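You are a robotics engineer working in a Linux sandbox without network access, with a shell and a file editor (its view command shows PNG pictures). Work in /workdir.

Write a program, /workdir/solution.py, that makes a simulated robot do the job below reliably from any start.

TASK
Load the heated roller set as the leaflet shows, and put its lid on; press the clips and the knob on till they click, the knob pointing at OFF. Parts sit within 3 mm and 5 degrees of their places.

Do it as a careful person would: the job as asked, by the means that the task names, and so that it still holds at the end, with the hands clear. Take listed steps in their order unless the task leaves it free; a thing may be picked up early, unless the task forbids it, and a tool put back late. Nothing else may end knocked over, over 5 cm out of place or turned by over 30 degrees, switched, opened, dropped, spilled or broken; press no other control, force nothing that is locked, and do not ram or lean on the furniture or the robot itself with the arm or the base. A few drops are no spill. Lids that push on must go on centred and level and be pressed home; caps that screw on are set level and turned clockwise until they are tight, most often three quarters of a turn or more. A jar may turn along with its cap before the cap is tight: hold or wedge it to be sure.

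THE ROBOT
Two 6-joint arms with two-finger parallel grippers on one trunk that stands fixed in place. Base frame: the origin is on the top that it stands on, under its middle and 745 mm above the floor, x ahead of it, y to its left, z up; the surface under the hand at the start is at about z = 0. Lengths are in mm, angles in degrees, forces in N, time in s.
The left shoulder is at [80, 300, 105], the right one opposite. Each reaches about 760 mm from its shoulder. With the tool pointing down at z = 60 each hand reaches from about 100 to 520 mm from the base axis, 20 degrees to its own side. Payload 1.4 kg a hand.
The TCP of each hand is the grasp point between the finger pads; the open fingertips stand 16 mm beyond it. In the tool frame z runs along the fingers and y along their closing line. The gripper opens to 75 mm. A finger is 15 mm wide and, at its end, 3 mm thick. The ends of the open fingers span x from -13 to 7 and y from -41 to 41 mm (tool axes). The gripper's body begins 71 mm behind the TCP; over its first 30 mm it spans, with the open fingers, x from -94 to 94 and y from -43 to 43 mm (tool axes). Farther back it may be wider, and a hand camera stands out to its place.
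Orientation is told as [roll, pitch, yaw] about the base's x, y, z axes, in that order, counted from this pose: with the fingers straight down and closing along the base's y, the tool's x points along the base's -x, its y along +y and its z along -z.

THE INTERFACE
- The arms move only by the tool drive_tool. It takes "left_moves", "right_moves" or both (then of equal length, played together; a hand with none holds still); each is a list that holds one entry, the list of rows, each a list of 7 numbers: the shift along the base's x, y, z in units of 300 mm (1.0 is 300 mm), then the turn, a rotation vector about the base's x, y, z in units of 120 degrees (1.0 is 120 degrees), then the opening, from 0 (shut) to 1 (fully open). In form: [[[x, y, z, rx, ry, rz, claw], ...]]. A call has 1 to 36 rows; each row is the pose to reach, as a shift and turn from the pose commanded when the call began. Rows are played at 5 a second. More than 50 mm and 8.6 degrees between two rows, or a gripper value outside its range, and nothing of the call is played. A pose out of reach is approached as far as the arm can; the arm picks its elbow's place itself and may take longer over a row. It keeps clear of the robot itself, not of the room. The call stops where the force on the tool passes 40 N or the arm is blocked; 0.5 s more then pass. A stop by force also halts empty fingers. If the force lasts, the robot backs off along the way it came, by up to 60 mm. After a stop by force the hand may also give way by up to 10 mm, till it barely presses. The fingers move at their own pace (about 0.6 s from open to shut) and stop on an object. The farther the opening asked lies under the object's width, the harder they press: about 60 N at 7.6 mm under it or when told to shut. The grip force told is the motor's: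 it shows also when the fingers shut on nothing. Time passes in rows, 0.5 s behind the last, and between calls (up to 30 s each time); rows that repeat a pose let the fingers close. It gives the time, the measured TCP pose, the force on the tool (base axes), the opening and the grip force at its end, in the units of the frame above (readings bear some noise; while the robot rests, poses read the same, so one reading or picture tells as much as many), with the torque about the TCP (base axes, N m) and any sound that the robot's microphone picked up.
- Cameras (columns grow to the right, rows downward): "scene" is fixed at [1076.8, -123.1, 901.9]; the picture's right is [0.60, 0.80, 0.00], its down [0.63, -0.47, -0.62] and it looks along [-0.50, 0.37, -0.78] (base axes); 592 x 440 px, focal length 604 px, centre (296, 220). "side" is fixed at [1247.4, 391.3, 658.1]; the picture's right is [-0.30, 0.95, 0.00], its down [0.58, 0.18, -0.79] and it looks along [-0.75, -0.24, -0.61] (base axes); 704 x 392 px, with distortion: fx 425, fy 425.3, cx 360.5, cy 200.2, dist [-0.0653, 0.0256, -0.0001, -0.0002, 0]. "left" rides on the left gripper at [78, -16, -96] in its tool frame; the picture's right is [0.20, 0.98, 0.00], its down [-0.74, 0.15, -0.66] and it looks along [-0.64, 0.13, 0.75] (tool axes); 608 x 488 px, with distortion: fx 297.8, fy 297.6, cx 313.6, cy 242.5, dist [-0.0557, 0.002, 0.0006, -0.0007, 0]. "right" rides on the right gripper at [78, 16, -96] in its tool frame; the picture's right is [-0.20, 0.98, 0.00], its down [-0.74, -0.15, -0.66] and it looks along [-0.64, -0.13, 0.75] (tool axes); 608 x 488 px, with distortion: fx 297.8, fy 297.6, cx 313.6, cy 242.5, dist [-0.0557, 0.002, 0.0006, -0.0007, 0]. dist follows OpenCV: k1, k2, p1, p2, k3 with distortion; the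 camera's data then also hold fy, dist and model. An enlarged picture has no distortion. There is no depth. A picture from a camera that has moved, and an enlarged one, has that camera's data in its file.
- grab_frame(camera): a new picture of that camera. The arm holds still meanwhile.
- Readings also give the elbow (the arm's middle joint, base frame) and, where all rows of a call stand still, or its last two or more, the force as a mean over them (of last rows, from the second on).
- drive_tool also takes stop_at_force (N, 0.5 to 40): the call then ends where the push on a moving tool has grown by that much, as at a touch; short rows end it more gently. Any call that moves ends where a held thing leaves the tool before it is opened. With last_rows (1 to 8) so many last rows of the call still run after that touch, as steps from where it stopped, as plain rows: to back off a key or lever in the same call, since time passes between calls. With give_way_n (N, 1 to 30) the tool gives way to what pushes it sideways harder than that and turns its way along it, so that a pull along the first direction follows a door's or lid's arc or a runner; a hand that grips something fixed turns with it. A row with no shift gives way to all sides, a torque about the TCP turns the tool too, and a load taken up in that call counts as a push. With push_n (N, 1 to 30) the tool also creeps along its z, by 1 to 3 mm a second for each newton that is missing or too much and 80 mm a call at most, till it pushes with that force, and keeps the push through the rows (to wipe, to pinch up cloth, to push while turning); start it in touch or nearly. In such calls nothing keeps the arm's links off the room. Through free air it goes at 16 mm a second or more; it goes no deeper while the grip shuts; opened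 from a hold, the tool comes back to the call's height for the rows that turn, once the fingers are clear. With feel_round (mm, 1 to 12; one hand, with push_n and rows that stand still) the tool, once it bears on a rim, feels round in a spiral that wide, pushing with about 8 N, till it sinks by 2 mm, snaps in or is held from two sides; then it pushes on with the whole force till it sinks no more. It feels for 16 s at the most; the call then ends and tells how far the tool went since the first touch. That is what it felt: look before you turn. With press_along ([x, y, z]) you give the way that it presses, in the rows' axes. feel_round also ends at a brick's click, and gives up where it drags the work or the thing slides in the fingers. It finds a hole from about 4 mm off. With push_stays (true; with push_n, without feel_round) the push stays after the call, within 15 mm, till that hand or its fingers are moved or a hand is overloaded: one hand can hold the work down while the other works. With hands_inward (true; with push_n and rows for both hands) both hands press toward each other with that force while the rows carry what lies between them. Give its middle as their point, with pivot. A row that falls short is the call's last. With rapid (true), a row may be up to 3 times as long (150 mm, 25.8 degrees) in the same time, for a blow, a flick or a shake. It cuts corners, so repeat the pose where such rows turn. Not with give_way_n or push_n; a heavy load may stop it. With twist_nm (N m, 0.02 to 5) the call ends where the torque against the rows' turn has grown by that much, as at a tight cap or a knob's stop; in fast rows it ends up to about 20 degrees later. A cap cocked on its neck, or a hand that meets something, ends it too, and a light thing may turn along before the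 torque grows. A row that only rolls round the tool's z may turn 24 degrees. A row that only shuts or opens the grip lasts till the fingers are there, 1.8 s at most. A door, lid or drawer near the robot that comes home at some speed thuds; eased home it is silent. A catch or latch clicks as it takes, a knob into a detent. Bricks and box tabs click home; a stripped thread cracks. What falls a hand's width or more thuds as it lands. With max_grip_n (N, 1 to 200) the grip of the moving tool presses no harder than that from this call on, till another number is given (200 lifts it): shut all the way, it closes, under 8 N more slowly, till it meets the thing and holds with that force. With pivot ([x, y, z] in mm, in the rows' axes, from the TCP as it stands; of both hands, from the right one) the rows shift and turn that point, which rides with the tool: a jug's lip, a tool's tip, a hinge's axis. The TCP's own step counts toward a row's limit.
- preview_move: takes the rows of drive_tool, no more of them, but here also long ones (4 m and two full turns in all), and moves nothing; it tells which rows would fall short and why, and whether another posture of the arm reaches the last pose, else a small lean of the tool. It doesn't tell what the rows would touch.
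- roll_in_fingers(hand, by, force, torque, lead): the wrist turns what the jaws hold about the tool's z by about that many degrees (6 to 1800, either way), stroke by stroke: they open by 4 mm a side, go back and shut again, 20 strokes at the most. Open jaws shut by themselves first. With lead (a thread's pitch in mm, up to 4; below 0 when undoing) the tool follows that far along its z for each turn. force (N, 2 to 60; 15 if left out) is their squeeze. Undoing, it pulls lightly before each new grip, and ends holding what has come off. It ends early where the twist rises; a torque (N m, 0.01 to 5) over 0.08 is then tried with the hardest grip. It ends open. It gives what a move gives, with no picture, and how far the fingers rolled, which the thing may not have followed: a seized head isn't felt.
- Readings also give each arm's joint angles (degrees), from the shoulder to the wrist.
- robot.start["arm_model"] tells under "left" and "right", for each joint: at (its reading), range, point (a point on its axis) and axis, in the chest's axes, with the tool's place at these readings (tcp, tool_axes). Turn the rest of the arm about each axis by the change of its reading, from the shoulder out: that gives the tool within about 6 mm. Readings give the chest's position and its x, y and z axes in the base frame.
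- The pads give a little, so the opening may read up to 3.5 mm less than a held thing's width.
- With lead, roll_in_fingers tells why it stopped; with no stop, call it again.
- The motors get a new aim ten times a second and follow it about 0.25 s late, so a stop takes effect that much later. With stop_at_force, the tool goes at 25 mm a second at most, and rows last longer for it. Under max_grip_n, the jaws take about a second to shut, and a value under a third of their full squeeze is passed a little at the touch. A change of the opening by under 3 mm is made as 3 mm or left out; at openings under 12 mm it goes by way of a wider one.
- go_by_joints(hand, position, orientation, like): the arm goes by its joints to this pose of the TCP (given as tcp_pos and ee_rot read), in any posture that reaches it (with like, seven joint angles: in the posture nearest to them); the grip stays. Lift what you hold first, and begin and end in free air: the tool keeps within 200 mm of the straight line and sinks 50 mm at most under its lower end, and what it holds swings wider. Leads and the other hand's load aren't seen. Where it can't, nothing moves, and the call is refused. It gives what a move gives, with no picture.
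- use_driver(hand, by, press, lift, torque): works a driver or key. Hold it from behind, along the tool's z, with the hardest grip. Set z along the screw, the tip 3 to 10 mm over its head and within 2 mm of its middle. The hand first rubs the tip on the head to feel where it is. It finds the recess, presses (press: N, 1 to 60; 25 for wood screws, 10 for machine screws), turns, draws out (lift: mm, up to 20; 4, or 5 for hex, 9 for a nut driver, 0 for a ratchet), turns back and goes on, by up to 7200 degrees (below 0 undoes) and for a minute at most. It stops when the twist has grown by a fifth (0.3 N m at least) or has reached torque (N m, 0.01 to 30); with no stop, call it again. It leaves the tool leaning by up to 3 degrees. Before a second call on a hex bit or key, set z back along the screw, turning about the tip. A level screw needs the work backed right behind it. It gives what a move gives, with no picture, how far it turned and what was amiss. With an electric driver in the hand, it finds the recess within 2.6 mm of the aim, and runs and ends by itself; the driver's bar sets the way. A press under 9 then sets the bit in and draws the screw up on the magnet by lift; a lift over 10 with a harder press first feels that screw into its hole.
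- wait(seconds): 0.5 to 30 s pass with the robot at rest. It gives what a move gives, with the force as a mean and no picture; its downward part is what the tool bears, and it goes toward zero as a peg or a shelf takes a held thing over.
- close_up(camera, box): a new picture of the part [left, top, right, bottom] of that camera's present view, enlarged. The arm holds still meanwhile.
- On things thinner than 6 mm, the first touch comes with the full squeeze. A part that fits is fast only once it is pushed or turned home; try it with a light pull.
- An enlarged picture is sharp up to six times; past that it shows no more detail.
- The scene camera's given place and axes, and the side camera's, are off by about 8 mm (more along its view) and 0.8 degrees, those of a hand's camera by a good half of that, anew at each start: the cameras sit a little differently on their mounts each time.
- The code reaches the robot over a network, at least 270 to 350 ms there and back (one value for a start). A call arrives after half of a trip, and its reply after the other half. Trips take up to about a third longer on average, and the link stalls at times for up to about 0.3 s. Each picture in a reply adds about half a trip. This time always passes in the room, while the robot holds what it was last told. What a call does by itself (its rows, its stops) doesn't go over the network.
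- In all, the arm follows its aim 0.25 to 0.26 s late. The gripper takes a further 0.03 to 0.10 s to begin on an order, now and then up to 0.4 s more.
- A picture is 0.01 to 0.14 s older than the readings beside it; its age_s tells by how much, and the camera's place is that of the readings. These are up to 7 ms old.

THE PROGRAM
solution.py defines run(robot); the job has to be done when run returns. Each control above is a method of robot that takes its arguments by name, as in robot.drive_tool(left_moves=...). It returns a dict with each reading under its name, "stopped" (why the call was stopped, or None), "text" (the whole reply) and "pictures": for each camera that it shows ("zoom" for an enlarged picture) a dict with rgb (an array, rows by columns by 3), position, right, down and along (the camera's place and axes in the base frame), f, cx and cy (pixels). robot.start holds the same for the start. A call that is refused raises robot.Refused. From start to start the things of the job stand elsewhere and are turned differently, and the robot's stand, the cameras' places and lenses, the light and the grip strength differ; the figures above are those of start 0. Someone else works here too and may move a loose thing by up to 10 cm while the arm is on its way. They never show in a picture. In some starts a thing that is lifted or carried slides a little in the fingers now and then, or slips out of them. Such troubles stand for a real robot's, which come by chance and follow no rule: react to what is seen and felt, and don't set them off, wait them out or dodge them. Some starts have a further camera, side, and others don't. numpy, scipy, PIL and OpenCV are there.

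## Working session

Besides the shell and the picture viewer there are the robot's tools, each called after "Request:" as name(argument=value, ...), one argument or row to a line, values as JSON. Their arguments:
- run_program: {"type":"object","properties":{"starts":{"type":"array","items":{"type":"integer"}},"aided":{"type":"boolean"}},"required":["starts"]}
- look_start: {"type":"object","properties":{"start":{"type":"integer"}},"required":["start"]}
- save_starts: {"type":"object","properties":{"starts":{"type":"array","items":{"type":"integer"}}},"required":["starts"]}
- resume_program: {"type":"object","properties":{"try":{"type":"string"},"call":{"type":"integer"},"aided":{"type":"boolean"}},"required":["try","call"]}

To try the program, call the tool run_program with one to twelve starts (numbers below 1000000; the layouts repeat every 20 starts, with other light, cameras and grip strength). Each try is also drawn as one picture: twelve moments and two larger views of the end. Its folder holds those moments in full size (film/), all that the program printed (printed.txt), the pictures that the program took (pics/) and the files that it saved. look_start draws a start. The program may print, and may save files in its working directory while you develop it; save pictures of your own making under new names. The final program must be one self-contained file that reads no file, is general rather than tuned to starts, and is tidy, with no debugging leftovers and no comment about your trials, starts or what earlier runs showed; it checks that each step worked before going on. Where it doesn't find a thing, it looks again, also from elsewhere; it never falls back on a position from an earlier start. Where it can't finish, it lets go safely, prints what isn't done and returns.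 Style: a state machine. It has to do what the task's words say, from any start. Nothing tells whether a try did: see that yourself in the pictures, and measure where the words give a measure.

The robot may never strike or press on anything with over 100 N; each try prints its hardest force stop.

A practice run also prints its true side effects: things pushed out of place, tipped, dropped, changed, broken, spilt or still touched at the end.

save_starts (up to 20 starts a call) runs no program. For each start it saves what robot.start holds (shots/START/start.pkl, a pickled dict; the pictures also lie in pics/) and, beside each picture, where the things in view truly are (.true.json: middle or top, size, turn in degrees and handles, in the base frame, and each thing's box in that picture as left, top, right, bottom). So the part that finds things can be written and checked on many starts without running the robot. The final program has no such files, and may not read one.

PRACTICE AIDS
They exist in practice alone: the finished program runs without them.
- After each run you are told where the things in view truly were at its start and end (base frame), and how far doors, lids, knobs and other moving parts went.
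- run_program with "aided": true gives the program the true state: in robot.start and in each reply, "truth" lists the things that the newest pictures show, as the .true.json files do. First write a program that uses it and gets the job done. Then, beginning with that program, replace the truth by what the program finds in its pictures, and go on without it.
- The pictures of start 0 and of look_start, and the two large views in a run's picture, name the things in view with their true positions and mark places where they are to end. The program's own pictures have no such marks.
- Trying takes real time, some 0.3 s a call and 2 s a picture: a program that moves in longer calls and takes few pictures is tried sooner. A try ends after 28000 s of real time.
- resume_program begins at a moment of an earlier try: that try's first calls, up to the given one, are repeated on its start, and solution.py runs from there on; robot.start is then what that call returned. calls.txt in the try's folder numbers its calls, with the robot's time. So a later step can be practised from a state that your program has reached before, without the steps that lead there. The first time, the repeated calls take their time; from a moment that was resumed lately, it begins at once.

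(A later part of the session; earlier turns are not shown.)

```bash
cd /workdir && ls && wc -l src/*.py && cat mk.sh && ls exp runs 2>/dev/null
```

```text
V.pkl
V2.pkl
an1.py
an2.py
ba.py
ba2.py
dry.py
e1.py
e2.py
e3.py
e4.py
e5.py
e6.py
e7.py
ed.py
exp
fit2.py
fit3.py
fitarm.py
geo.py
kin.py
mk.sh
mont.py
ms.py
pics
replay.py
rp.py
runs
rv.py
shots
sim.py
solution.py
src
st.py
start0
t1.py
t_clip.py
trk.pkl
trk.py
v
vis0.py
xlib.py
  130 src/p1_kin.py
  128 src/p2_arm.py
  209 src/p3_vision.py
  298 src/p4_things.py
  198 src/p5_calibration.py
  253 src/p6_pilot.py
  457 src/p7_task.py
 1673 total
#!/bin/sh
# mk.sh [experiment files]: builds solution.py from the parts
cd /workdir && cat src/p*.py "$@" > solution.py
exp:
e8.py
e9.py
log.py

runs:
002_start1
003_start0
004_start1
004_start15
004_start4
004_start6
005_start13
006_start15
007_start15
007_start16
007_start17
008_start15
008_start16
008_start17
009_start15
010_start16
011_start16
012_start16
013_start16
014_start14
014_start19
015_start14
015_start19
016_start14
016_start19
017_start19
018_start19
019_start19
020_start19
021_start19
022_start19
023_start19
```

```bash
cd /workdir && cat src/p7_task.py
```

```text
class Job:
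    """One part to be put on its seat, which is given in the heater's axes."""

    def __init__(self, make, seat):
        self.make, self.seat = make, Pose(seat)
        self.name = make().name
        self.failures = 0


class Loader:
    """The state machine. Each state is a method that returns the next one."""

    MAX_FAILURES = 7
    # Where the camera looks for parts: x, y, heading, lean.
    SPOTS = [(480, 280, -70, 10), (630, 280, -55, 30), (760, 190, -25, 30), (320, 240, -70, 0),
             (240, 240, -90, 0), (240, 110, -90, 0), (330, 110, -70, 0), (450, 40, -40, 20)]

    def __init__(self, robot):
        self.pilot = Pilot(robot)
        self.arm, self.hand, self.heater = self.pilot.arm, self.pilot.hand, self.pilot.heater
        self.things = self.pilot.things
        self.jobs = ([Job(partial(Roller, size), post) for size in range(3)
                      for post in Heater.POSTS[size][::-1]]
                     + [Job(Clip, slot) for slot in Heater.SLOTS]
                     + [Job(Knob, Heater.SPINDLE), Job(Lid, Heater.LID_SEAT)])
        self.part = self.grasp_pose = None
        self.searches = self.spin = self.pull = 0

    @property
    def job(self):
        return self.jobs[0]

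    @property
    def seat(self):
        return self.heater @ self.job.seat

    def run(self, state=None):
        state = state or self.find_heater
        while state:
            try:
                state = state()
            except (Interrupted, self.pilot.robot.Refused) as trouble:
                state = self.count(trouble)

    def count(self, trouble):
        print(f"{self.job.name}: {trouble}")
        self.job.failures += 1
        return self.recover if self.job.failures < self.MAX_FAILURES else None

    def loose(self, name=None):
        return [thing for thing in self.things if isinstance(thing, Part) and not thing.carrier
                and name in (None, thing.name)]

    # Finding things

    def find_heater(self):
        pilot, calibration = self.pilot, self.pilot.calibration
        if self.heater in self.things:
            self.things.remove(self.heater)
        for heading, reach in ((-20, 400), (-20, 340), (5, 400), (-45, 400), (-20, 460)):
            place = pilot.kin.base + turn(2, heading) @ [reach, 0, 190]
            q = calibration.solve(Pose(place, hand_axes(heading, 22)))[0]
            if self.arm.aim_known:
                pilot.drive(self.arm.paced(np.linspace(self.arm.q, q, 10), 35, ease=True))
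            else:
                self.arm.anchor(q)
            view = pilot.picture()
            score, rough = find_heater(view)
            if score > 0.15:
                calibration.x[calibration.HEATER] = rough
                calibration.doubt_heater(30)
                pilot.place_view(view)
                if calibration.update(view, [], align_rings(calibration, view, [])):
                    self.things.append(self.heater)
                    pilot.sync()
                    return self.calibrate
        raise Interrupted("the heater is not to be seen")

    def calibrate(self):
        """Looks at the posts from all sides, which shows how hand and camera truly lie."""
        seen = 0
        for x, heading, lean, distance in ((20, -40, 20, 260), (0, -85, 15, 240), (60, -30, 45, 280),
                                           (90, -10, 55, 230), (0, 10, 25, 250), (-30, 40, 15, 230),
                                           (-70, -10, 5, 230)):
            target = self.heater.world([x, 0, Heater.DECK])
            seen += self.pilot.look_at(target, heading, lean, distance).heater_seen
        if seen < 4:
            raise Interrupted("the heater's rings were not seen well enough")
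        return self.search

    def search(self):
        """Looks over the bench till it has seen all the parts that are still to go on."""
        spots = self.SPOTS
        if self.part:
            spots = sorted(spots, key=lambda spot: norm(self.part.place[:2] - spot[:2]))
        swing = (0, 35, -30)[self.searches % 3]
        self.searches += 1
        for x, y, heading, lean in spots:
            view = self.pilot.look_at(np.array([x, y, 30]), heading + swing, lean + abs(swing) / 3)
            self.review(view)
            for job in {job.name: job for job in self.missing()}.values():
                self.discover(view, job.make)
            if not self.missing():
                break
        if not self.loose(self.job.name):
            raise Interrupted("none was found")
        return self.choose

    def missing(self):
        return [job for job in self.jobs
                if len(self.loose(job.name)) < sum(other.name == job.name for other in self.jobs)]

    def discover(self, view, make):
        """Adds the parts of one kind that a view shows standing on the bench."""
        probe, found = make(), []
        tiles = np.array(list(product(range(120, 921, 40), range(-40, 381, 40), [MAT])))
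        tiles = tiles[view.shows(tiles + probe.bounds.mean(0)) & (norm(tiles - view.place) < 420)]
        for tile in tiles:
            if probe.hunt(view, tile, 20, probe.CELL, probe.TURN_STEP) > 0.2:
                found.append((probe.refine(view, probe.place), probe + 0))
        for _, pose in sorted(found, key=lambda item: -item[0]):
            part = make()
            part.move_to(pose)
            if all(thing.distances(part.world(part.skin)).min() > -3 for thing in self.things):
                fitting, in_sight = part.fit(view, self.things, reach=0.75 * part.CELL)
                if fitting > 0.7 and in_sight > 0.6:
                    self.things.append(part)

    def locate(self, view, part):
        """Fits a loose part; tells whether it is there, or None if it is hidden."""
        before, standing = part + 0, part.axes[2, 2] > 0.9 and part.place[2] < MAT + 6
        if standing:
            part.move_to(Pose(part.place * [1, 1, 0] + MAT * Z, turn(2, bearing(part.axes[:, 0]))))
        foot = part.place
        fitting, in_sight = part.fit(view, self.things)
        if standing and fitting < 0.85 and in_sight > 0.6:
            first = part + 0
            part.refine(view, foot)
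            rival = part.fit(view, self.things)
            if rival[0] > max(fitting + 0.1, 0.75) and rival[1] > 0.6:
                return True
            part.move_to(first)
        if fitting > 0.55 and in_sight > 0.35:
            return True
        part.move_to(before)
        return False if in_sight > 0.7 and fitting < 0.35 else None

    def review(self, view):
        """Forgets the loose parts that are no longer where they were; tells whether all are."""
        gone = [part for part in self.loose()
                if norm(part.place - view.place) < 330 and self.locate(view, part) is False]
        for part in gone:
            self.things.remove(part)
        return not gone

    # Fetching a part

    def putting_scores(self, probe):
        """How well each of a part's grasps does at the seat, in the best of its like turns."""
        grasps, _, spins = probe.grasps()
        scores = self.pilot.rate((self.seat + probe.DEPTHS[1] * Z) @ grasps,
                                 probe.HOVER + 5 - probe.DEPTHS[1], probe.width + probe.RELEASE)
        alike = (spins[0][:, None] - spins[0]) % probe.SYMMETRY == 0
        return np.where(alike, scores[:, None], -100).max(-1)

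    def best_grasp(self, part, putting):
        """The score and pose of the best grasp among those with a putting score."""
        grasps, leans, _ = part.grasps()
        usable = putting > 0
        grasps = Pose(grasps.place[usable], grasps.axes[usable])
        taking = self.pilot.rate(part @ grasps, 38, part.width + 16)
        if not (taking > 0).any():
            return 0, None
        eyes = (part @ grasps + 15 * Z).world(self.pilot.calibration.mount_place)
        hidden = np.any([shaded(other.local(eyes * 0 + part.middle), other.local(eyes),
                                other.solids, 6) for other in self.things if other is not part], 0)
        scores = (taking > 0) * (60 + taking + putting[usable] - 0.35 * leans[usable] - 10 * hidden)
        return scores.max(), Pose(grasps.place[scores.argmax()], grasps.axes[scores.argmax()])

    def choose(self):
        """Picks the part and the grasp that leave most room where it lies and where it goes."""
        parts = self.loose(self.job.name)
        if not parts:
            return self.search
        direct = self.putting_scores(parts[0])
        for putting in (direct, np.ones_like(direct)):
            choices = [(*self.best_grasp(part, putting), part) for part in parts]
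            score, self.grasp_pose, self.part = max(choices, key=lambda choice: choice[0])
            if score:
                return self.approach
        if isinstance(self.part, Lid):
            return self.stretch
        self.things.remove(self.part)
        raise Interrupted("none is within reach")

    def stretch(self):
        """Plans to take a far lid with the fingertips, and the room that the camera needs."""
        pilot, lid = self.pilot, self.part
        heading = bearing(lid.place - pilot.kin.base)
        lean, roll, depth, drop = np.array(list(product(
            range(56, 89, 2), (0, -8), (8, 5, 3, 1, -1, -3, -5, -7), (1, 3, 6)))).T
        axes = hand_axes(heading, lean, roll)
        poses = Pose(lid.world((lid.HEAD - drop[:, None]) * Z)
                     + (depth[:, None] - Hand.TIP) * axes[..., 2], axes)
        q, short = pilot.calibration.solve(poses)
        merit = (np.interp(depth, (-7, 0, 5, 8), (-24, -5, 0, 0.5)) + np.interp(drop, (1, 3), (-2, 0))
                 + 0.3 * roll - 0.1 * lean + 0.2 * np.minimum(q[:, 2], 36))
        fine, home, best = np.flatnonzero(short < 0.1), self.heater + 0, -np.inf
        for pull in (0, 10, 20, 30, 36, 42, 48, 56, 66, 80) if len(fine) else ():
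            self.heater.move_to(home @ Pose(-pull * X))
            pilot.sync()
            room = pilot.room(q[fine], lid.width + 16)
            scores = (merit[fine] + np.interp(room, (-20, 0, 4, 9), (-100, -10, -3, 0))
                      - 0.06 * pull - 2 * (pull > 0))
            if scores.max() > best and room[scores.argmax()] > -3:
                best, self.pull, pick = scores.max(), pull, fine[scores.argmax()]
        self.heater.move_to(home)
        pilot.sync()
        if best == -np.inf:
            raise Interrupted("it is out of reach")
        print("stretch", self.pull, lean[pick], roll[pick], depth[pick], drop[pick], best, q[pick])
        self.grasp_pose = lid.inverse() @ Pose(poses.place[pick], poses.axes[pick])
        return self.move_heater if self.pull else self.approach

    def move_heater(self):
        """Draws the heater toward the robot by the nearest roller on its middle line."""
        pilot, handle = self.pilot, Roller(PINK)
        handle.move_to(self.heater @ Pose(Heater.POSTS[PINK, 0]))
        pose = handle @ Pose(handle.GRASP - 4 * Z, hand_axes(0, 26))
        self.arm.opening = handle.width + 14
        pilot.go(pose + 36 * Z)
        if not pilot.look().heater_seen:
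            raise Interrupted("the heater is not where it was")
        pilot.slide(pose)
        pilot.settle(pose, within=1.2, tries=2)
        pilot.grip(0)
        start = self.hand.place
        try:
            pilot.drag(-self.pull * self.heater.axes[:, 0])
        finally:
            pilot.calibration.x[pilot.calibration.HEATER][:2] += (self.hand.place - start)[:2]
            pilot.calibration.doubt_heater(4)
            pilot.grip(handle.width + 14)
        pilot.rise(135)
        if not pilot.look_at(self.heater.world([0, 0, 50]), -25, 15).heater_seen:
            raise Interrupted("the heater is not where it was")
        return self.choose

    def approach(self):
        pilot, part = self.pilot, self.part
        self.arm.opening = part.width + 16
        for rise in (65 if isinstance(part, Lid) else 38, 0):
            target = part @ self.grasp_pose + rise * Z
            pilot.go(target) if rise else pilot.slide(target)
            view = pilot.look()
            if not self.review(view) or rise and not self.locate(view, part):
                if part in self.things:
                    self.things.remove(part)
                raise Interrupted("things are not where they were")
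        return self.grasp

    def grasp(self):
        pilot, part = self.pilot, self.part
        pilot.settle(part @ self.grasp_pose, within=1.3, tries=3)
        pilot.grip(0)
        if not part.width - 9 < self.arm.width < part.width + 3:
            raise Interrupted("the fingers did not close on it")
        part.attach(self.hand)
        part.hold.place[1] -= part.hold.world(part.GRASP[2] * Z)[1]
        self.arm.payload = part.weight
        pilot.slide(self.hand + 25 * Z)
        return self.carry

    def check_hold(self, view):
        """Measures how the part lies between the fingers, taking it as unmoved if that fits."""
        part, best = self.part, 0.4
        if self.arm.width < part.width - 9:
            raise Interrupted("it slipped out")
        if part.bounds[1, 2] < 40:
            view = self.pilot.picture(part.middle, 28)
        before, found = part + 0, None
        for spread, reach in (([1.5, 0.7, 1.5, 0.6, 1.2, part.TWIST], 3),
                              ([6, 1.5, 6, 1, 10, 3 * part.TWIST], 10)):
            fitting = part.fit(view, self.things, np.array(spread), self.hand.axes, reach)[0]
            if fitting > best + 0.15:
                best, found = fitting, part + 0
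            part.move_to(before)
        if not found:
            raise Interrupted("it is not between the fingers as it should be")
        part.move_to(found)
        part.attach(self.hand)

    def set_down(self):
        """Puts the part on a free spot near the robot, to take it anew from there."""
        pilot, part = self.pilot, self.part
        spots = np.array(list(product(range(200, 421, 15), range(20, 261, 20), range(0, 360, 10))))
        rests = Pose(np.c_[spots[:, :2], np.full(len(spots), MAT)], turn(2, spots[:, 2]))
        q, short = pilot.calibration.solve(rests @ part.hold.inverse())
        order = np.argsort(0.02 * norm(spots[:, :2] - [290, 170]) - pilot.ease(q))
        order, putting, held = order[short[order] < 0.1], self.putting_scores(part), part + 0
        for first in range(0, len(order), 40):
            batch = order[first:first + 40]
            tools = Pose(rests.place[batch], rests.axes[batch]) @ part.hold.inverse()
            for i in batch[pilot.rate(tools + 14 * Z, 50, part.width + 16, loaded=True) > 32]:
                part.move_to(Pose(rests.place[i], rests.axes[i]))
                rest, score = part + 0, self.best_grasp(part, putting)[0]
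                part.move_to(held)
                if score:
                    return self.lower(rest)
        raise Interrupted("there is no room to set it down")

    def lower(self, rest):
        pilot, part = self.pilot, self.part
        pose = rest @ part.hold.inverse()
        pilot.go(pose + 20 * Z)
        pilot.settle(pose + 10 * Z, within=2, tries=2)
        pilot.slide(pose + -1 * Z, speed=6)
        self.let_go(16)
        part.attach(None)
        pilot.rise(part.place[2] + part.bounds[1, 2] + 15)
        pilot.look_at(part.middle, bearing(part.place - pilot.kin.base), 0, 260)
        return self.choose

    def let_go(self, gap):
        if self.arm.payload:
            self.arm.payload = 0.0
            self.pilot.drive([self.arm.q])
        self.pilot.grip(self.arm.width + gap + 1.5)

    # Putting it on

    def tool_for(self, height, spin_by=None):
        """The tool pose that holds the part upright at a height over its seat."""
        axes = turn(2, self.spin if spin_by is None else spin_by)
        return self.seat @ Pose(height * Z, axes) @ self.part.hold.inverse()

    def carry(self):
        pilot, part = self.pilot, self.part
        spins = np.arange(0, 360, part.SYMMETRY)
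        scores = pilot.rate(self.tool_for(part.DEPTHS[1], spins), part.HOVER - part.DEPTHS[1],
                            part.width + part.RELEASE)
        if scores.max() < 0:
            return self.set_down
        self.spin = spins[scores.argmax()]
        over = self.tool_for(part.HOVER + 16)
        back = over.axes[:, 2] * [1, 1, 0]
        pilot.go(over + -100 * back * norm(back))
        view = pilot.look()
        self.check_hold(view)
        if view.heater_due and not view.heater_seen:
            if not pilot.look_at(self.heater.world([0, 0, 50]), -20, 25).heater_seen:
                raise Interrupted("the heater is not where it was")
        return self.align

    def align(self):
        pilot, part = self.pilot, self.part
        pilot.go(self.tool_for(part.HOVER))
        self.check_hold(pilot.look())
        if part.HOVER > part.ENTRY + 15:
            pilot.settle(self.tool_for(part.HOVER - 6), part.hold.place, 2, 2, part.LEVER)
            pilot.slide(self.tool_for(part.ENTRY + 9))
            self.check_hold(pilot.look())
        pilot.settle(self.tool_for(part.ENTRY + 3.5), part.hold.place, 0.45 + 0.45 * part.LEVER, 5,
                     part.LEVER)
        return self.insert

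    def insert(self):
        pilot, part = self.pilot, self.part
        self.arm.clicked = False
        heights = np.arange(part.DEPTHS[0], part.DEPTHS[1] + 1, 2.0)
        roomy = pilot.rate(self.tool_for(0) + heights[:, None] * Z, 0, part.width + part.RELEASE) > 0
        height = heights[roomy][0] if roomy.any() else heights[-1]
        pilot.settle(self.tool_for(part.ENTRY - 5), part.hold.place, 0, 1, part.LEVER)
        pilot.slide(self.tool_for(height), speed=8)
        pilot.calibration.doubt_heater(0.3)
        off = self.seat.local(part.place)
        print('inserted', off, height)
        if off[2] > part.ENTRY - 4:
            raise Interrupted("it did not go on")
        if isinstance(part, Knob):
            self.push_home(self.tool_for(1))
        return self.release

    def push_home(self, pose):
        """Presses toward a pose, harder and harder and rocking at last, till it clicks."""
        for force, rock in ((12, 0), (22, 0), (31, 0), (38, 0), (38, 2), (38, -2), (43, 0)):
            q = self.pilot.calibration.solve(pose @ Pose(axes=turn(1, rock)))[0]
            if self.arm.clicked or self.arm.follow([q], -force * Z):
                break
            self.pilot.sync(); print('pushed', force, self.arm.force, self.hand.place - pose.place, self.arm.clicked)
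        self.pilot.drive([self.arm.q])

    def release(self):
        pilot, part = self.pilot, self.part
        self.let_go(part.RELEASE)
        part.move_to(self.seat)
        part.attach(self.heater)
        pilot.rise(part.place[2] + part.bounds[1, 2] + 15)
        return self.press if part.CLICKS and not self.arm.clicked else self.verify

    def press(self):
        """Takes the part anew, with the hand nearly upright, and presses it home."""
        pilot, part = self.pilot, self.part
        self.arm.opening = part.width + 4
        pilot.go(self.seat @ part.PRESS + 22 * Z)
        pilot.look()
        if not self.is_seated(pilot.picture(part.middle, 35), 6):
            raise Interrupted("it is not on its seat")
        pose = self.seat @ part.PRESS
        pilot.settle(pose + 15 * Z, within=0.9, tries=3)
        pilot.slide(pose, speed=6)
        pilot.grip(0)
        self.push_home(pose)
        if not self.arm.clicked:
            raise Interrupted("it did not click")
        return self.release

    def is_seated(self, view, within=4):
        """Whether a view shows the part on its seat, give or take some mm."""
        part = self.part
        part.move_to(self.seat)
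        fitting, in_sight = part.fit(view, self.things, np.array([1.5, 1.5, 4, 1.5, 1.5, 3]))
        off = self.seat.local(part.place)
        print("seated", part.name, round(fitting, 2), round(in_sight, 2), off, spin_of(self.seat.axes.T @ part.axes))
        return fitting > 0.55 and in_sight > 0.3 and abs(off).max() < within

    def verify(self):
        pilot, part = self.pilot, self.part
        for heading in (None, -50, 10):
            view = pilot.look() if heading is None else pilot.look_at(part.middle, heading, 20, 190)
            if isinstance(part, Knob):
                view = pilot.picture(part.middle, 28)
            if self.is_seated(view):
                self.jobs.pop(0)
                return self.choose if self.jobs else self.finish
        raise Interrupted("it is not on its seat")

    def finish(self):
        self.pilot.go(Pose(self.pilot.kin.base + [300, 0, 220], hand_axes(-10, 15)))

    def recover(self):
        pilot, part = self.pilot, self.part
        if pilot.held and self.arm.width > part.width - 9:
            pilot.rise(130)
            return self.carry
        if part in self.things and part.carrier:
            self.things.remove(part)
        self.arm.payload = 0.0
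        pilot.grip(max(self.arm.opening, self.arm.width + 6))
        pilot.rise(135)
        return self.search if self.heater in self.things else self.find_heater


def run(robot):
    Loader(robot).run()
```

```bash
cd /workdir && cat src/p1_kin.py src/p2_arm.py src/p3_vision.py
```

```text
"""Loads the heated roller set with the left arm: rollers, clips, knob, lid.

Lengths are in mm, angles in degrees and forces in N.
"""
from functools import cached_property, partial
from itertools import product

import cv2
import numpy as np
from scipy.spatial.transform import Rotation

X, Y, Z = np.eye(3)


def turn(axis, degrees):
    """Rotation matrices about the x, y or z axis (0, 1, 2)."""
    angle = np.radians(degrees)
    i, j = (axis + 1) % 3, (axis + 2) % 3
    m = np.zeros(np.shape(angle) + (3, 3))
    m[..., axis, axis] = 1
    m[..., i, i] = m[..., j, j] = np.cos(angle)
    m[..., j, i] = np.sin(angle)
    m[..., i, j] = -np.sin(angle)
    return m


def spin(vector):
    """Rotation matrix of a rotation vector."""
    return cv2.Rodrigues(np.radians(np.asarray(vector, float)))[0]


def spin_of(matrix):
    return Rotation.from_matrix(matrix).as_rotvec(degrees=True)


def hand_axes(heading, lean, roll=0.0):
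    """Tool axes with the fingers leaning toward a heading and the camera under them."""
    return turn(2, heading) @ turn(1, 180 - np.asarray(lean, float)) @ turn(2, roll)


def bearing(vector):
    return np.degrees(np.arctan2(vector[1], vector[0]))


def wrap(degrees, period=360):
    return (degrees + period / 2) % period - period / 2


def norm(vectors):
    return np.linalg.norm(vectors, axis=-1)


class Kinematics:
    """Closed-form kinematics of the left arm, measured off the robot's own model."""

    USED = [0, 1, 3, 4, 5, 6]
    MASSES = np.array([1.2, 1.0, 0.45, 1.1])

    def __init__(self, start):
        model = start["arm_model"]["left"]
        at = np.array(model["at"])[self.USED]
        chest = np.array(start["chest position"])
        points = np.array(model["point"])[self.USED] + chest
        self.limits = np.array(model["range"])[self.USED]
        self.base = points[0] * [1, 1, 0]
        flat = (points - self.base) @ turn(2, -at[0])
        self.shoulder = flat[1] * [1, 0, 1]
        upper, fore, wrist = np.diff(flat[1:5], axis=0)
        self.bend = bearing(fore[[2, 0]]) - at[1] - at[2]
        along = turn(1, at[1:4].sum())[:, 2]
        self.links = np.array([norm(upper), norm(fore), wrist @ along])
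        pivot = self.base + turn(2, -at[0]) @ (flat[3] + self.links[2] * along)
        self.tool = np.array(model["tool_axes"]) @ (np.array(model["tcp"]) + chest - pivot)
        self.limits[2, 0] = 3 - self.bend

    def chain(self, q):
        """The six joints' points and axes, and the tool's place and axes."""
        yaw = turn(2, -q[..., 0])
        pitch = np.cumsum(q[..., 1:4], -1) + [0, self.bend, 0]
        steps = self.links[:, None] * turn(1, pitch)[..., 2]
        flat = np.concatenate([0 * steps[..., :1, :], np.cumsum(steps, -2)], -2) + self.shoulder
        joints = self.base + flat @ np.swapaxes(yaw, -1, -2)
        wrist = yaw @ turn(1, pitch[..., 2])
        axes = wrist @ turn(0, 90 - q[..., 4]) @ turn(2, -q[..., 5])
        side = yaw[..., 1]
        lines = np.stack([-yaw[..., 2], side, side, side, -wrist[..., 0], -axes[..., 2]], -2)
        points = joints[..., [0, 0, 1, 2, 3, 3], :]
        points[..., 0, :] = self.base
        return points, lines, joints[..., 3, :] + axes @ self.tool, axes

    def pose(self, q):
        return self.chain(q)[2:]

    def jacobian(self, q, point=None):
        """Shift of a point on the tool, and the tool's turn, for a degree of each joint."""
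        points, lines, place, _ = self.chain(q)
        point = place if point is None else point
        return np.vstack([np.radians(np.cross(lines, point - points)).T, lines.T])

    def weight(self, q):
        """The torque of the arm's own weight about each joint, in N m."""
        points, lines, _, axes = self.chain(q)
        middles = np.stack([points[..., 1:3, :].mean(-2), points[..., 2:4, :].mean(-2),
                            points[..., 4, :], points[..., 4, :] + 40 * axes[..., 2]], -2)
        arms = middles[..., None, :, :] - points[..., :, None, :]
        levers = (np.cross(arms, -Z) * lines[..., :, None, :]).sum(-1)
        carried = np.arange(4) >= np.array([0, 0, 1, 2, 3, 3])[:, None]
        return 0.00981 * (levers * carried) @ self.MASSES

    def solve(self, place, axes, margin=0):
        """Joint angles for tool poses, and by how much (mm or degrees) each is out of reach."""
        pivot = place - axes @ self.tool - self.base
        yaw = -np.degrees(np.arctan2(pivot[..., 1], pivot[..., 0]))
        m = turn(2, yaw) @ axes
        pitch = np.degrees(np.arctan2(m[..., 0, 2], m[..., 2, 2]))
        pitch = wrap(pitch - 150) + 150
        upper, fore, wrist = self.links
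        out = norm(pivot[..., :2]) - self.shoulder[0] - wrist * np.sin(np.radians(pitch))
        up = pivot[..., 2] - self.shoulder[2] - wrist * np.cos(np.radians(pitch))
        span = np.hypot(out, up)
        elbow = np.arccos(np.clip((span ** 2 - upper ** 2 - fore ** 2) / (2 * upper * fore), -1, 1))
        elbow = np.maximum(elbow, np.radians(self.limits[2, 0] + self.bend + margin))
        reached = np.array([fore * np.sin(elbow), upper + fore * np.cos(elbow)])
        shoulder = np.degrees(np.arctan2(out, up) - np.arctan2(*reached))
        elbow = np.degrees(elbow) - self.bend
        q = np.stack([yaw, shoulder, elbow, pitch - shoulder - elbow,
                      90 + np.degrees(np.arcsin(np.clip(m[..., 1, 2], -1, 1))),
                      -np.degrees(np.arctan2(m[..., 1, 0], m[..., 1, 1]))], -1)
        kept = np.clip(q, *self.limits.T)
        return kept, abs(span - np.hypot(*reached)) + abs(q - kept).max(-1)


class Interrupted(Exception):
    """A step did not go as planned; the state machine decides what comes next."""


class Arm:
    """Drives the soft joints, adding to each aim what friction will take off it.

    All joint angles here are readings, not true angles.
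    """

    STIFFNESS = np.radians([80, 80, 80, 10, 10, 10])
    FRICTION = np.array([[0.6, 0.25, 0.05, 1.0, 1.1, 0.8], [0.6, 0.75, 0.5, 1.0, 1.1, 0.8]])
    FRICTION_PER_LOAD = np.array([0, 0.13, 0.15, 0.2, 0.2, 0.2])
    SCATTER = np.array([0.07, 0.2, 0.35, 0.25, 0.12, 0.13])
    LAG_ROWS = np.array([0.3, 0.3, 0.3, 0.7, 0.7, 0.7])
    MAX_OPENING = 75.0

    def __init__(self, robot):
        self.robot = robot
        self.kin = Kinematics(robot.start)
        self.friction = self.FRICTION.copy()
        self.opening, self.payload = self.MAX_OPENING, 0.0
        self.clicked = False
        self.read(robot.start)
        self.aim = self.q
        self.aim_known = False

    def read(self, reply):
        self.width = reply["left_gripper_width"]
        self.force = np.array(reply["left_contact_force"])
        self.reply = reply
        self.clicked |= any(word in str(reply.get("heard")) for word in ("snap", "click"))
        rough = np.array(reply["left_joint angles"])[self.kin.USED]
        self.q = self.sharpen(rough, reply["left_tcp_pos"], self.kin.pose(rough)[1], 1.0)

    def sharpen(self, q, place, axes, trust):
        """Joint angles near q that fit a reported tool pose."""
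        for _ in range(2):
            now, now_axes = self.kin.pose(q)
            scale = np.repeat([0.3, 1 / trust], 3)
            jacobian = self.kin.jacobian(q) * scale[:, None]
            miss = np.r_[place - now, spin_of(axes @ now_axes.T)] * scale
            q = q + np.linalg.solve(jacobian.T @ jacobian + 0.3 * np.eye(6), jacobian.T @ miss)
        return q

    def strides(self, path, shift):
        """The length of each step of a joint path in rows that shift the tool so far at most."""
        places, axes = self.kin.pose(path)
        swings = norm(spin_of(axes[1:] @ np.swapaxes(axes[:-1], 1, 2)))
        return np.maximum(norm(np.diff(places, axis=0)) / shift, swings / 7.2)

    def send(self, aims, **options):
        """Plays joint aims as rows; returns why the arm was stopped, if it was."""
        rows = [self.aim]
        for aim in np.clip(aims, *self.kin.limits.T):
            parts = int(3.5 * self.strides(np.linspace(rows[-1], aim, 5), 42).max()) + 1
            rows += list(np.linspace(rows[-1], aim, parts + 1)[1:])
        for first in range(1, len(rows), 36):
            chunk = np.array(rows[first:first + 36])
            origin, origin_axes = self.kin.pose(self.aim)
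            places, axes = self.kin.pose(chunk)
            table = np.c_[(places - origin) / 300, spin_of(axes @ origin_axes.T) / 120,
                          np.full(len(chunk), self.opening / self.MAX_OPENING)]
            self.read(self.robot.drive_tool(left_moves=[table.tolist()], **options))
            self.aim = chunk[-1]
            if self.reply["stopped"]:
                self.aim, self.aim_known = self.q, False
                return self.reply["stopped"]
        return None

    def anchor(self, q):
        """Goes to q by an absolute order, after which the aim is known again."""
        place, axes = self.kin.pose(q)
        angles = Rotation.from_matrix(axes @ turn(1, 180)).as_euler("xyz", degrees=True)
        self.read(self.robot.go_by_joints(hand="left", position=place.tolist(),
                                          orientation=angles.tolist()))
        self.aim, self.aim_known = q, True

    def load(self):
        """The torque that the arm's weight and the motors leave on each joint's friction."""
        return self.kin.weight(self.q) - self.STIFFNESS * (self.aim - self.q)

    def offsets(self, q, ways, push):
        """What to add to the aim for joints to slide their ways (0: to rest) and to push."""
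        grown = self.FRICTION_PER_LOAD * abs(self.kin.weight(q))
        rising, falling = self.friction[0] + grown, self.friction[1] + grown
        points, lines, place, _ = self.kin.chain(q)
        torque = np.cross(lines, place[..., None, :] - points) @ (push + self.payload * Z) / 1000
        return (rising - falling) / 2 + ways * (rising + falling) / 2 + torque / self.STIFFNESS

    def follow(self, path, push=0 * Z, learn=False):
        """Follows joint angles, one row each, and comes to rest with the joints unstrained.

        In free air it may learn from how far each joint fell short.
        """
        path = np.vstack([self.q, path])
        steps = np.diff(path, axis=0)
        way, run, ways = np.zeros(6), np.zeros(6), []
        for step in steps:
            run = np.where(step * run > 0, run + step, step)
            way = np.where(abs(run) > 0.05, np.sign(run), way)
            ways.append(way)
        leads = self.LAG_ROWS * (steps[1:] + steps[:-1]) / 2
        rows = np.vstack([path[0], path[1:-1] + leads, [path[-1]] * 4])
        ways = np.array([ways[0], *ways, way, way, 0 * way])
        stopped = self.send(rows + self.offsets(rows, ways, push))
        if learn and not stopped:
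            joints = np.flatnonzero(abs(run) > (0.05 if len(steps) == 1 else 1))
            short = np.clip((path[-1] - self.q) * way, -0.6, 0.6)
            stuck = (self.q - path[0]) * way < 0.04
            gain = np.where(stuck, 1, 0.35 if len(steps) == 1 else 0.15)
            self.friction[(way[joints] < 0).astype(int), joints] += (gain * short)[joints]
        return stopped

    def paced(self, path, speed, ease=False):
        """Resamples a dense joint path into rows, at a tool speed in mm a row."""
        total = np.r_[0, np.cumsum(self.strides(path, speed) + 1e-6)]
        shares = np.ones(int(np.ceil(total[-1] + ease)))
        if ease:
            shares[-2:] = [0.65, 0.3][-len(shares):]
        marks = np.cumsum(shares) / shares.sum() * total[-1]
        return np.stack([np.interp(marks, total, joint) for joint in path.T], -1)

    def grip(self, opening, force=200):
        self.opening = float(np.clip(opening, 0, self.MAX_OPENING))
        self.send([self.aim], max_grip_n=force)


PURPLE, PINK, TEAL, BRIGHT, DARK, TINT, ANY = range(7)
HUES = (268, 338, 176)


def tint(rgb):
    """How much green is missing: what the clear lid does to whatever is seen through it."""
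    return 3 * (rgb[..., 0] + rgb[..., 2] - 2 * rgb[..., 1]) / (rgb.sum(-1) + 30)


class View:
    """An undistorted picture of the hand camera, with the arm's state when it was taken."""

    def __init__(self, picture, q, load, width):
        self.rgb = picture["rgb"].astype(np.float32)
        self.focal = picture["f"]
        self.centre = np.array([picture["cx"], picture["cy"]]) - 0.5
        self.size = np.array(self.rgb.shape[1::-1])
        self.q, self.load, self.width = q, load, width
        self.place = self.axes = self.tool = self.free = None

    def pixels(self, points):
        local = (points - self.place) @ self.axes
        return local[..., :2] / np.maximum(local[..., 2:], 1) * self.focal + self.centre

    def rays(self, pixels):
        flat = (pixels - self.centre) / self.focal
        return np.concatenate([flat, np.ones_like(flat[..., :1])], -1) @ self.axes.T

    @staticmethod
    def sample(image, pixels):
        grid = pixels.astype(np.float32).reshape(len(pixels), -1, 2)
        values = cv2.remap(image, grid[..., 0], grid[..., 1], cv2.INTER_LINEAR)
        return values.reshape(pixels.shape[:-1] + image.shape[2:])

    def shows(self, points):
        """Which points lie in the picture and clear of the gripper."""
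        return self.sample(self.free, self.pixels(points)[:, None])[:, 0] > 0.99

    def mask(self, outlines):
        """Marks the picture as free but for its margin and some convex bodies."""
        self.free = np.zeros(self.rgb.shape[:2], np.float32)
        self.free[5:-5, 5:-5] = 1
        for corners in outlines:
            hull = cv2.convexHull(np.int32(self.pixels(corners)))
            cv2.fillConvexPoly(self.free, hull, 0)
            cv2.polylines(self.free, [hull], True, 0, int(3 + self.focal / 60))

    @cached_property
    def colours(self):
        """How much each pixel looks purple, pink and teal, from 0 to 1."""
        rgb = cv2.GaussianBlur(self.rgb, (0, 0), 1.2)
        coarse = rgb[::6, ::6].reshape(-1, 3)
        grey = (coarse.min(1) > 0.72 * coarse.max(1)) & (abs(coarse.mean(1) - 150) < 95)
        cast = np.median(coarse[grey] / coarse[grey].mean(1)[:, None], 0) if grey.any() else 1
        hue, chroma, value = cv2.split(cv2.cvtColor(np.float32(rgb / cast), cv2.COLOR_RGB2HSV))
        vivid = np.clip((chroma * value / (value + 12) - 0.14) / 0.14, 0, 1)
        return np.dstack([vivid * np.clip((32 - abs(wrap(hue - middle))) / 12, 0, 1)
                          for middle in HUES])

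    @cached_property
    def traits(self):
        """One picture for each kind of edge, higher on the edge's inner side."""
        light = 2 * np.log(cv2.GaussianBlur(self.rgb.max(2), (0, 0), 0.8) + 10)
        return [*cv2.split(self.colours), light, -light - 3 * self.colours.max(2),
                2.5 * tint(cv2.GaussianBlur(self.rgb, (0, 0), 1.2))]

    def normals(self, edges):
        """The edges' outward normals in the picture."""
        at = self.pixels(edges[:, :3])
        along, outward = (self.pixels(edges[:, :3] + 0.1 * edges[:, k:k + 3]) - at for k in (3, 6))
        normal = along[:, ::-1] * [-1, 1] / (norm(along)[:, None] + 1e-12)
        return normal * np.where((normal * outward).sum(1) < 0, -1, 1)[:, None]

    def votes(self, edges, shifts, gap):
        """How well the edges show when moved by each shift, judged a gap to either side."""
        edges = edges[edges[:, 9] != ANY]
        at = self.pixels(edges[:, :3] + shifts[:, None])
        depth = max((edges[:, :3].mean(0) - self.place) @ self.axes[:, 2], 40)
        across = self.normals(edges) * max(1.5, gap * self.focal / depth)
        drop = np.zeros(at.shape[:2])
        for kind in np.unique(edges[:, 9]).astype(int):
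            these = edges[:, 9] == kind
            drop[:, these] = (self.sample(self.traits[kind], at[:, these] - across[these])
                              - self.sample(self.traits[kind], at[:, these] + across[these]))
        return (np.clip(drop, -0.5, 1) * self.sample(self.free, at)).mean(1)

    def measure(self, edges, reach):
        """Looks for each edge across its predicted place.

        Gives the edges' normals in the picture, where each was found, and whether it was.
        """
        at, normal = self.pixels(edges[:, :3]), self.normals(edges)
        along = normal[:, ::-1] * [-1, 1]
        reach = np.broadcast_to(reach, len(edges))
        far = int(np.ceil(reach.max()))
        steps = np.arange(-far - 3, far + 4)
        line = at[:, None] + steps[:, None] * normal[:, None]
        profile = sum(self.sample(self.rgb, line + k * along[:, None]) for k in (-1, 0, 1)) / 3
        red, green, blue = np.moveaxis(profile, -1, 0)
        total = red + green + blue + 30
        light = 0.7 * np.log(total)
        traits = np.stack([3 * (blue - green) / total, 2 * (red - green) / total,
                           2.4 * (green - red) / total, light, -light, tint(profile)], -1)
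        drops = traits[:, 2:-4] - traits[:, 4:-2]
        drops = np.dstack([drops, norm(drops[..., :4])])
        each = np.arange(len(edges))
        drops = drops[each, :, edges[:, 9].astype(int)]
        share = abs(steps[3:-3]) / (reach[:, None] + 0.5)
        best = (drops * (1 - 0.5 * share ** 2) * (share < 1)).argmax(1)
        window = profile[each[:, None], best[:, None] + np.arange(7)]
        inner, outer = window[:, :2].mean(1), window[:, 5:].mean(1)
        contrast = (inner - outer)[:, None]
        mix = ((window - outer[:, None]) * contrast).sum(-1) / ((contrast ** 2).sum(-1) + 1e-6)
        offset = best - far + np.clip(np.clip(mix[:, 1:6], -0.2, 1.2).sum(1) - 2.5, -1.5, 1.5)
        return normal, at + offset[:, None] * normal, drops[each, best] > 0.06

    def misses(self, points, normals, found):
        """How far points lie from their found edges in pixels, and that distance's gradient."""
        local = (points - self.place) @ self.axes
        slope = np.c_[normals, -(normals * local[:, :2]).sum(1) / local[:, 2]]
        gradient = (slope * self.focal / local[:, 2:]) @ self.axes.T
        return ((self.pixels(points) - found) * normals).sum(1), gradient


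def edge_rows(points, along, outward, kind):
    """Edge samples, one a row: point, direction, outward normal, kind of contrast."""
    return np.c_[points, points * 0 + along, points * 0 + outward, np.full(len(points), kind)]


def circle(middle, radius, count, kind):
    outward = turn(2, np.arange(count) * 360 / count)[..., 0]
    return edge_rows(middle + radius * outward, np.cross(Z, outward), outward, kind)


def segment(start, end, outward, count, kind):
    start, end = np.array(start, float), np.array(end, float)
    points = np.linspace(start, end, 2 * count + 1)[1::2]
    return edge_rows(points, (end - start) / norm(end - start), outward, kind)


def rim(middle, radius, count, kind, eye, facing):
    """The part of a cylinder's top (facing 1) or bottom (-1) rim that outlines it."""
    edges = circle(middle, radius, count, kind)
    side_seen = ((eye - edges[:, :3]) * edges[:, 6:9]).sum(1) > 0
    edges[:, 8] = facing
    return edges[side_seen != ((eye[2] - middle[2]) * facing > 0)]


def prism(profile, half, spacing, kind, eye):
    """Where an anticlockwise profile in x and z, drawn out along y, turns away from the eye."""
    corners = np.insert(np.array(profile, float), 1, 0, axis=1)
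    sides = np.roll(corners, -1, axis=0) - corners
    normals = np.cross(Y, sides) / norm(sides)[:, None]
    seen = ((eye - corners) * normals).sum(1) > 0
    edges = []
    for i, (corner, side, normal) in enumerate(zip(corners, sides, normals)):
        if seen[i] != seen[i - 1]:
            edges.append(segment(corner - half * Y, corner + half * Y, normal + normals[i - 1],
                                 int(2 * half / spacing), kind))
        for end in (-1, 1):
            if norm(side) > spacing and seen[i] != (eye[1] * end > half):
                start = corner + end * half * Y
                edges.append(segment(start, start + side, normal + end * Y,
                                     int(norm(side) / spacing), kind))
    return np.vstack(edges)


def flanks(foot, radius, height, count, kind, eye):
    """The two outlines of an upright cylinder, as seen from the eye."""
    sight = (eye - foot)[:2]
    half = np.degrees(np.arccos(min(1, radius / (norm(sight) + 1e-9))))
    sides = turn(2, bearing(sight) + np.array([half, -half]))[..., 0]
    return np.vstack([segment(foot + radius * side, foot + radius * side + height * Z,
                              side, count, kind) for side in sides])


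def box(x, y, z):
    """A solid from its spans: middle, half sizes, and whether it is round."""
    spans = np.array([x, y, z], float)
    return np.r_[spans.mean(1), np.ptp(spans, axis=1) / 2, 0]


def cylinder(x, y, radius, z):
    return np.array([x, y, np.mean(z), radius, radius, np.ptp(z) / 2, 1])


def distances(points, solids):
    """Signed distance from points to the nearest of some solids."""
    offset = abs(points[..., None, :] - solids[:, :3])
    is_round = solids[:, 6] > 0
    offset[..., is_round, 0] = norm(offset[..., is_round, :2])
    offset[..., is_round, 1] = -1e3
    offset -= solids[:, 3:6]
    return (norm(np.maximum(offset, 0)) + np.minimum(offset.max(-1), 0)).min(-1)


def shaded(points, eye, solids, grow):
    """Which points have one of the solids, grown by some mm, between them and the eye."""
    half = np.maximum(solids[:, 3:6] + grow, 0.05)
    start, way = points[:, None] - solids[:, :3], (eye - points)[:, None] + 1e-9
    faces = np.stack([(-half - start) / way, (half - start) / way])
    a, b = (way[..., :2] ** 2).sum(-1), (start * way)[..., :2].sum(-1)
    root = np.sqrt(np.maximum(b * b - a * ((start[..., :2] ** 2).sum(-1) - half[:, 0] ** 2), 0))
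    is_round = solids[:, 6] > 0
    enter = np.maximum(faces.min(0).max(-1), np.where(is_round, (-b - root) / a, 0))
    leave = np.minimum(faces.max(0).min(-1), np.where(is_round, (root - b) / a, 1))
    return (np.minimum(leave, 1) > np.maximum(enter, 0)).any(1)
```

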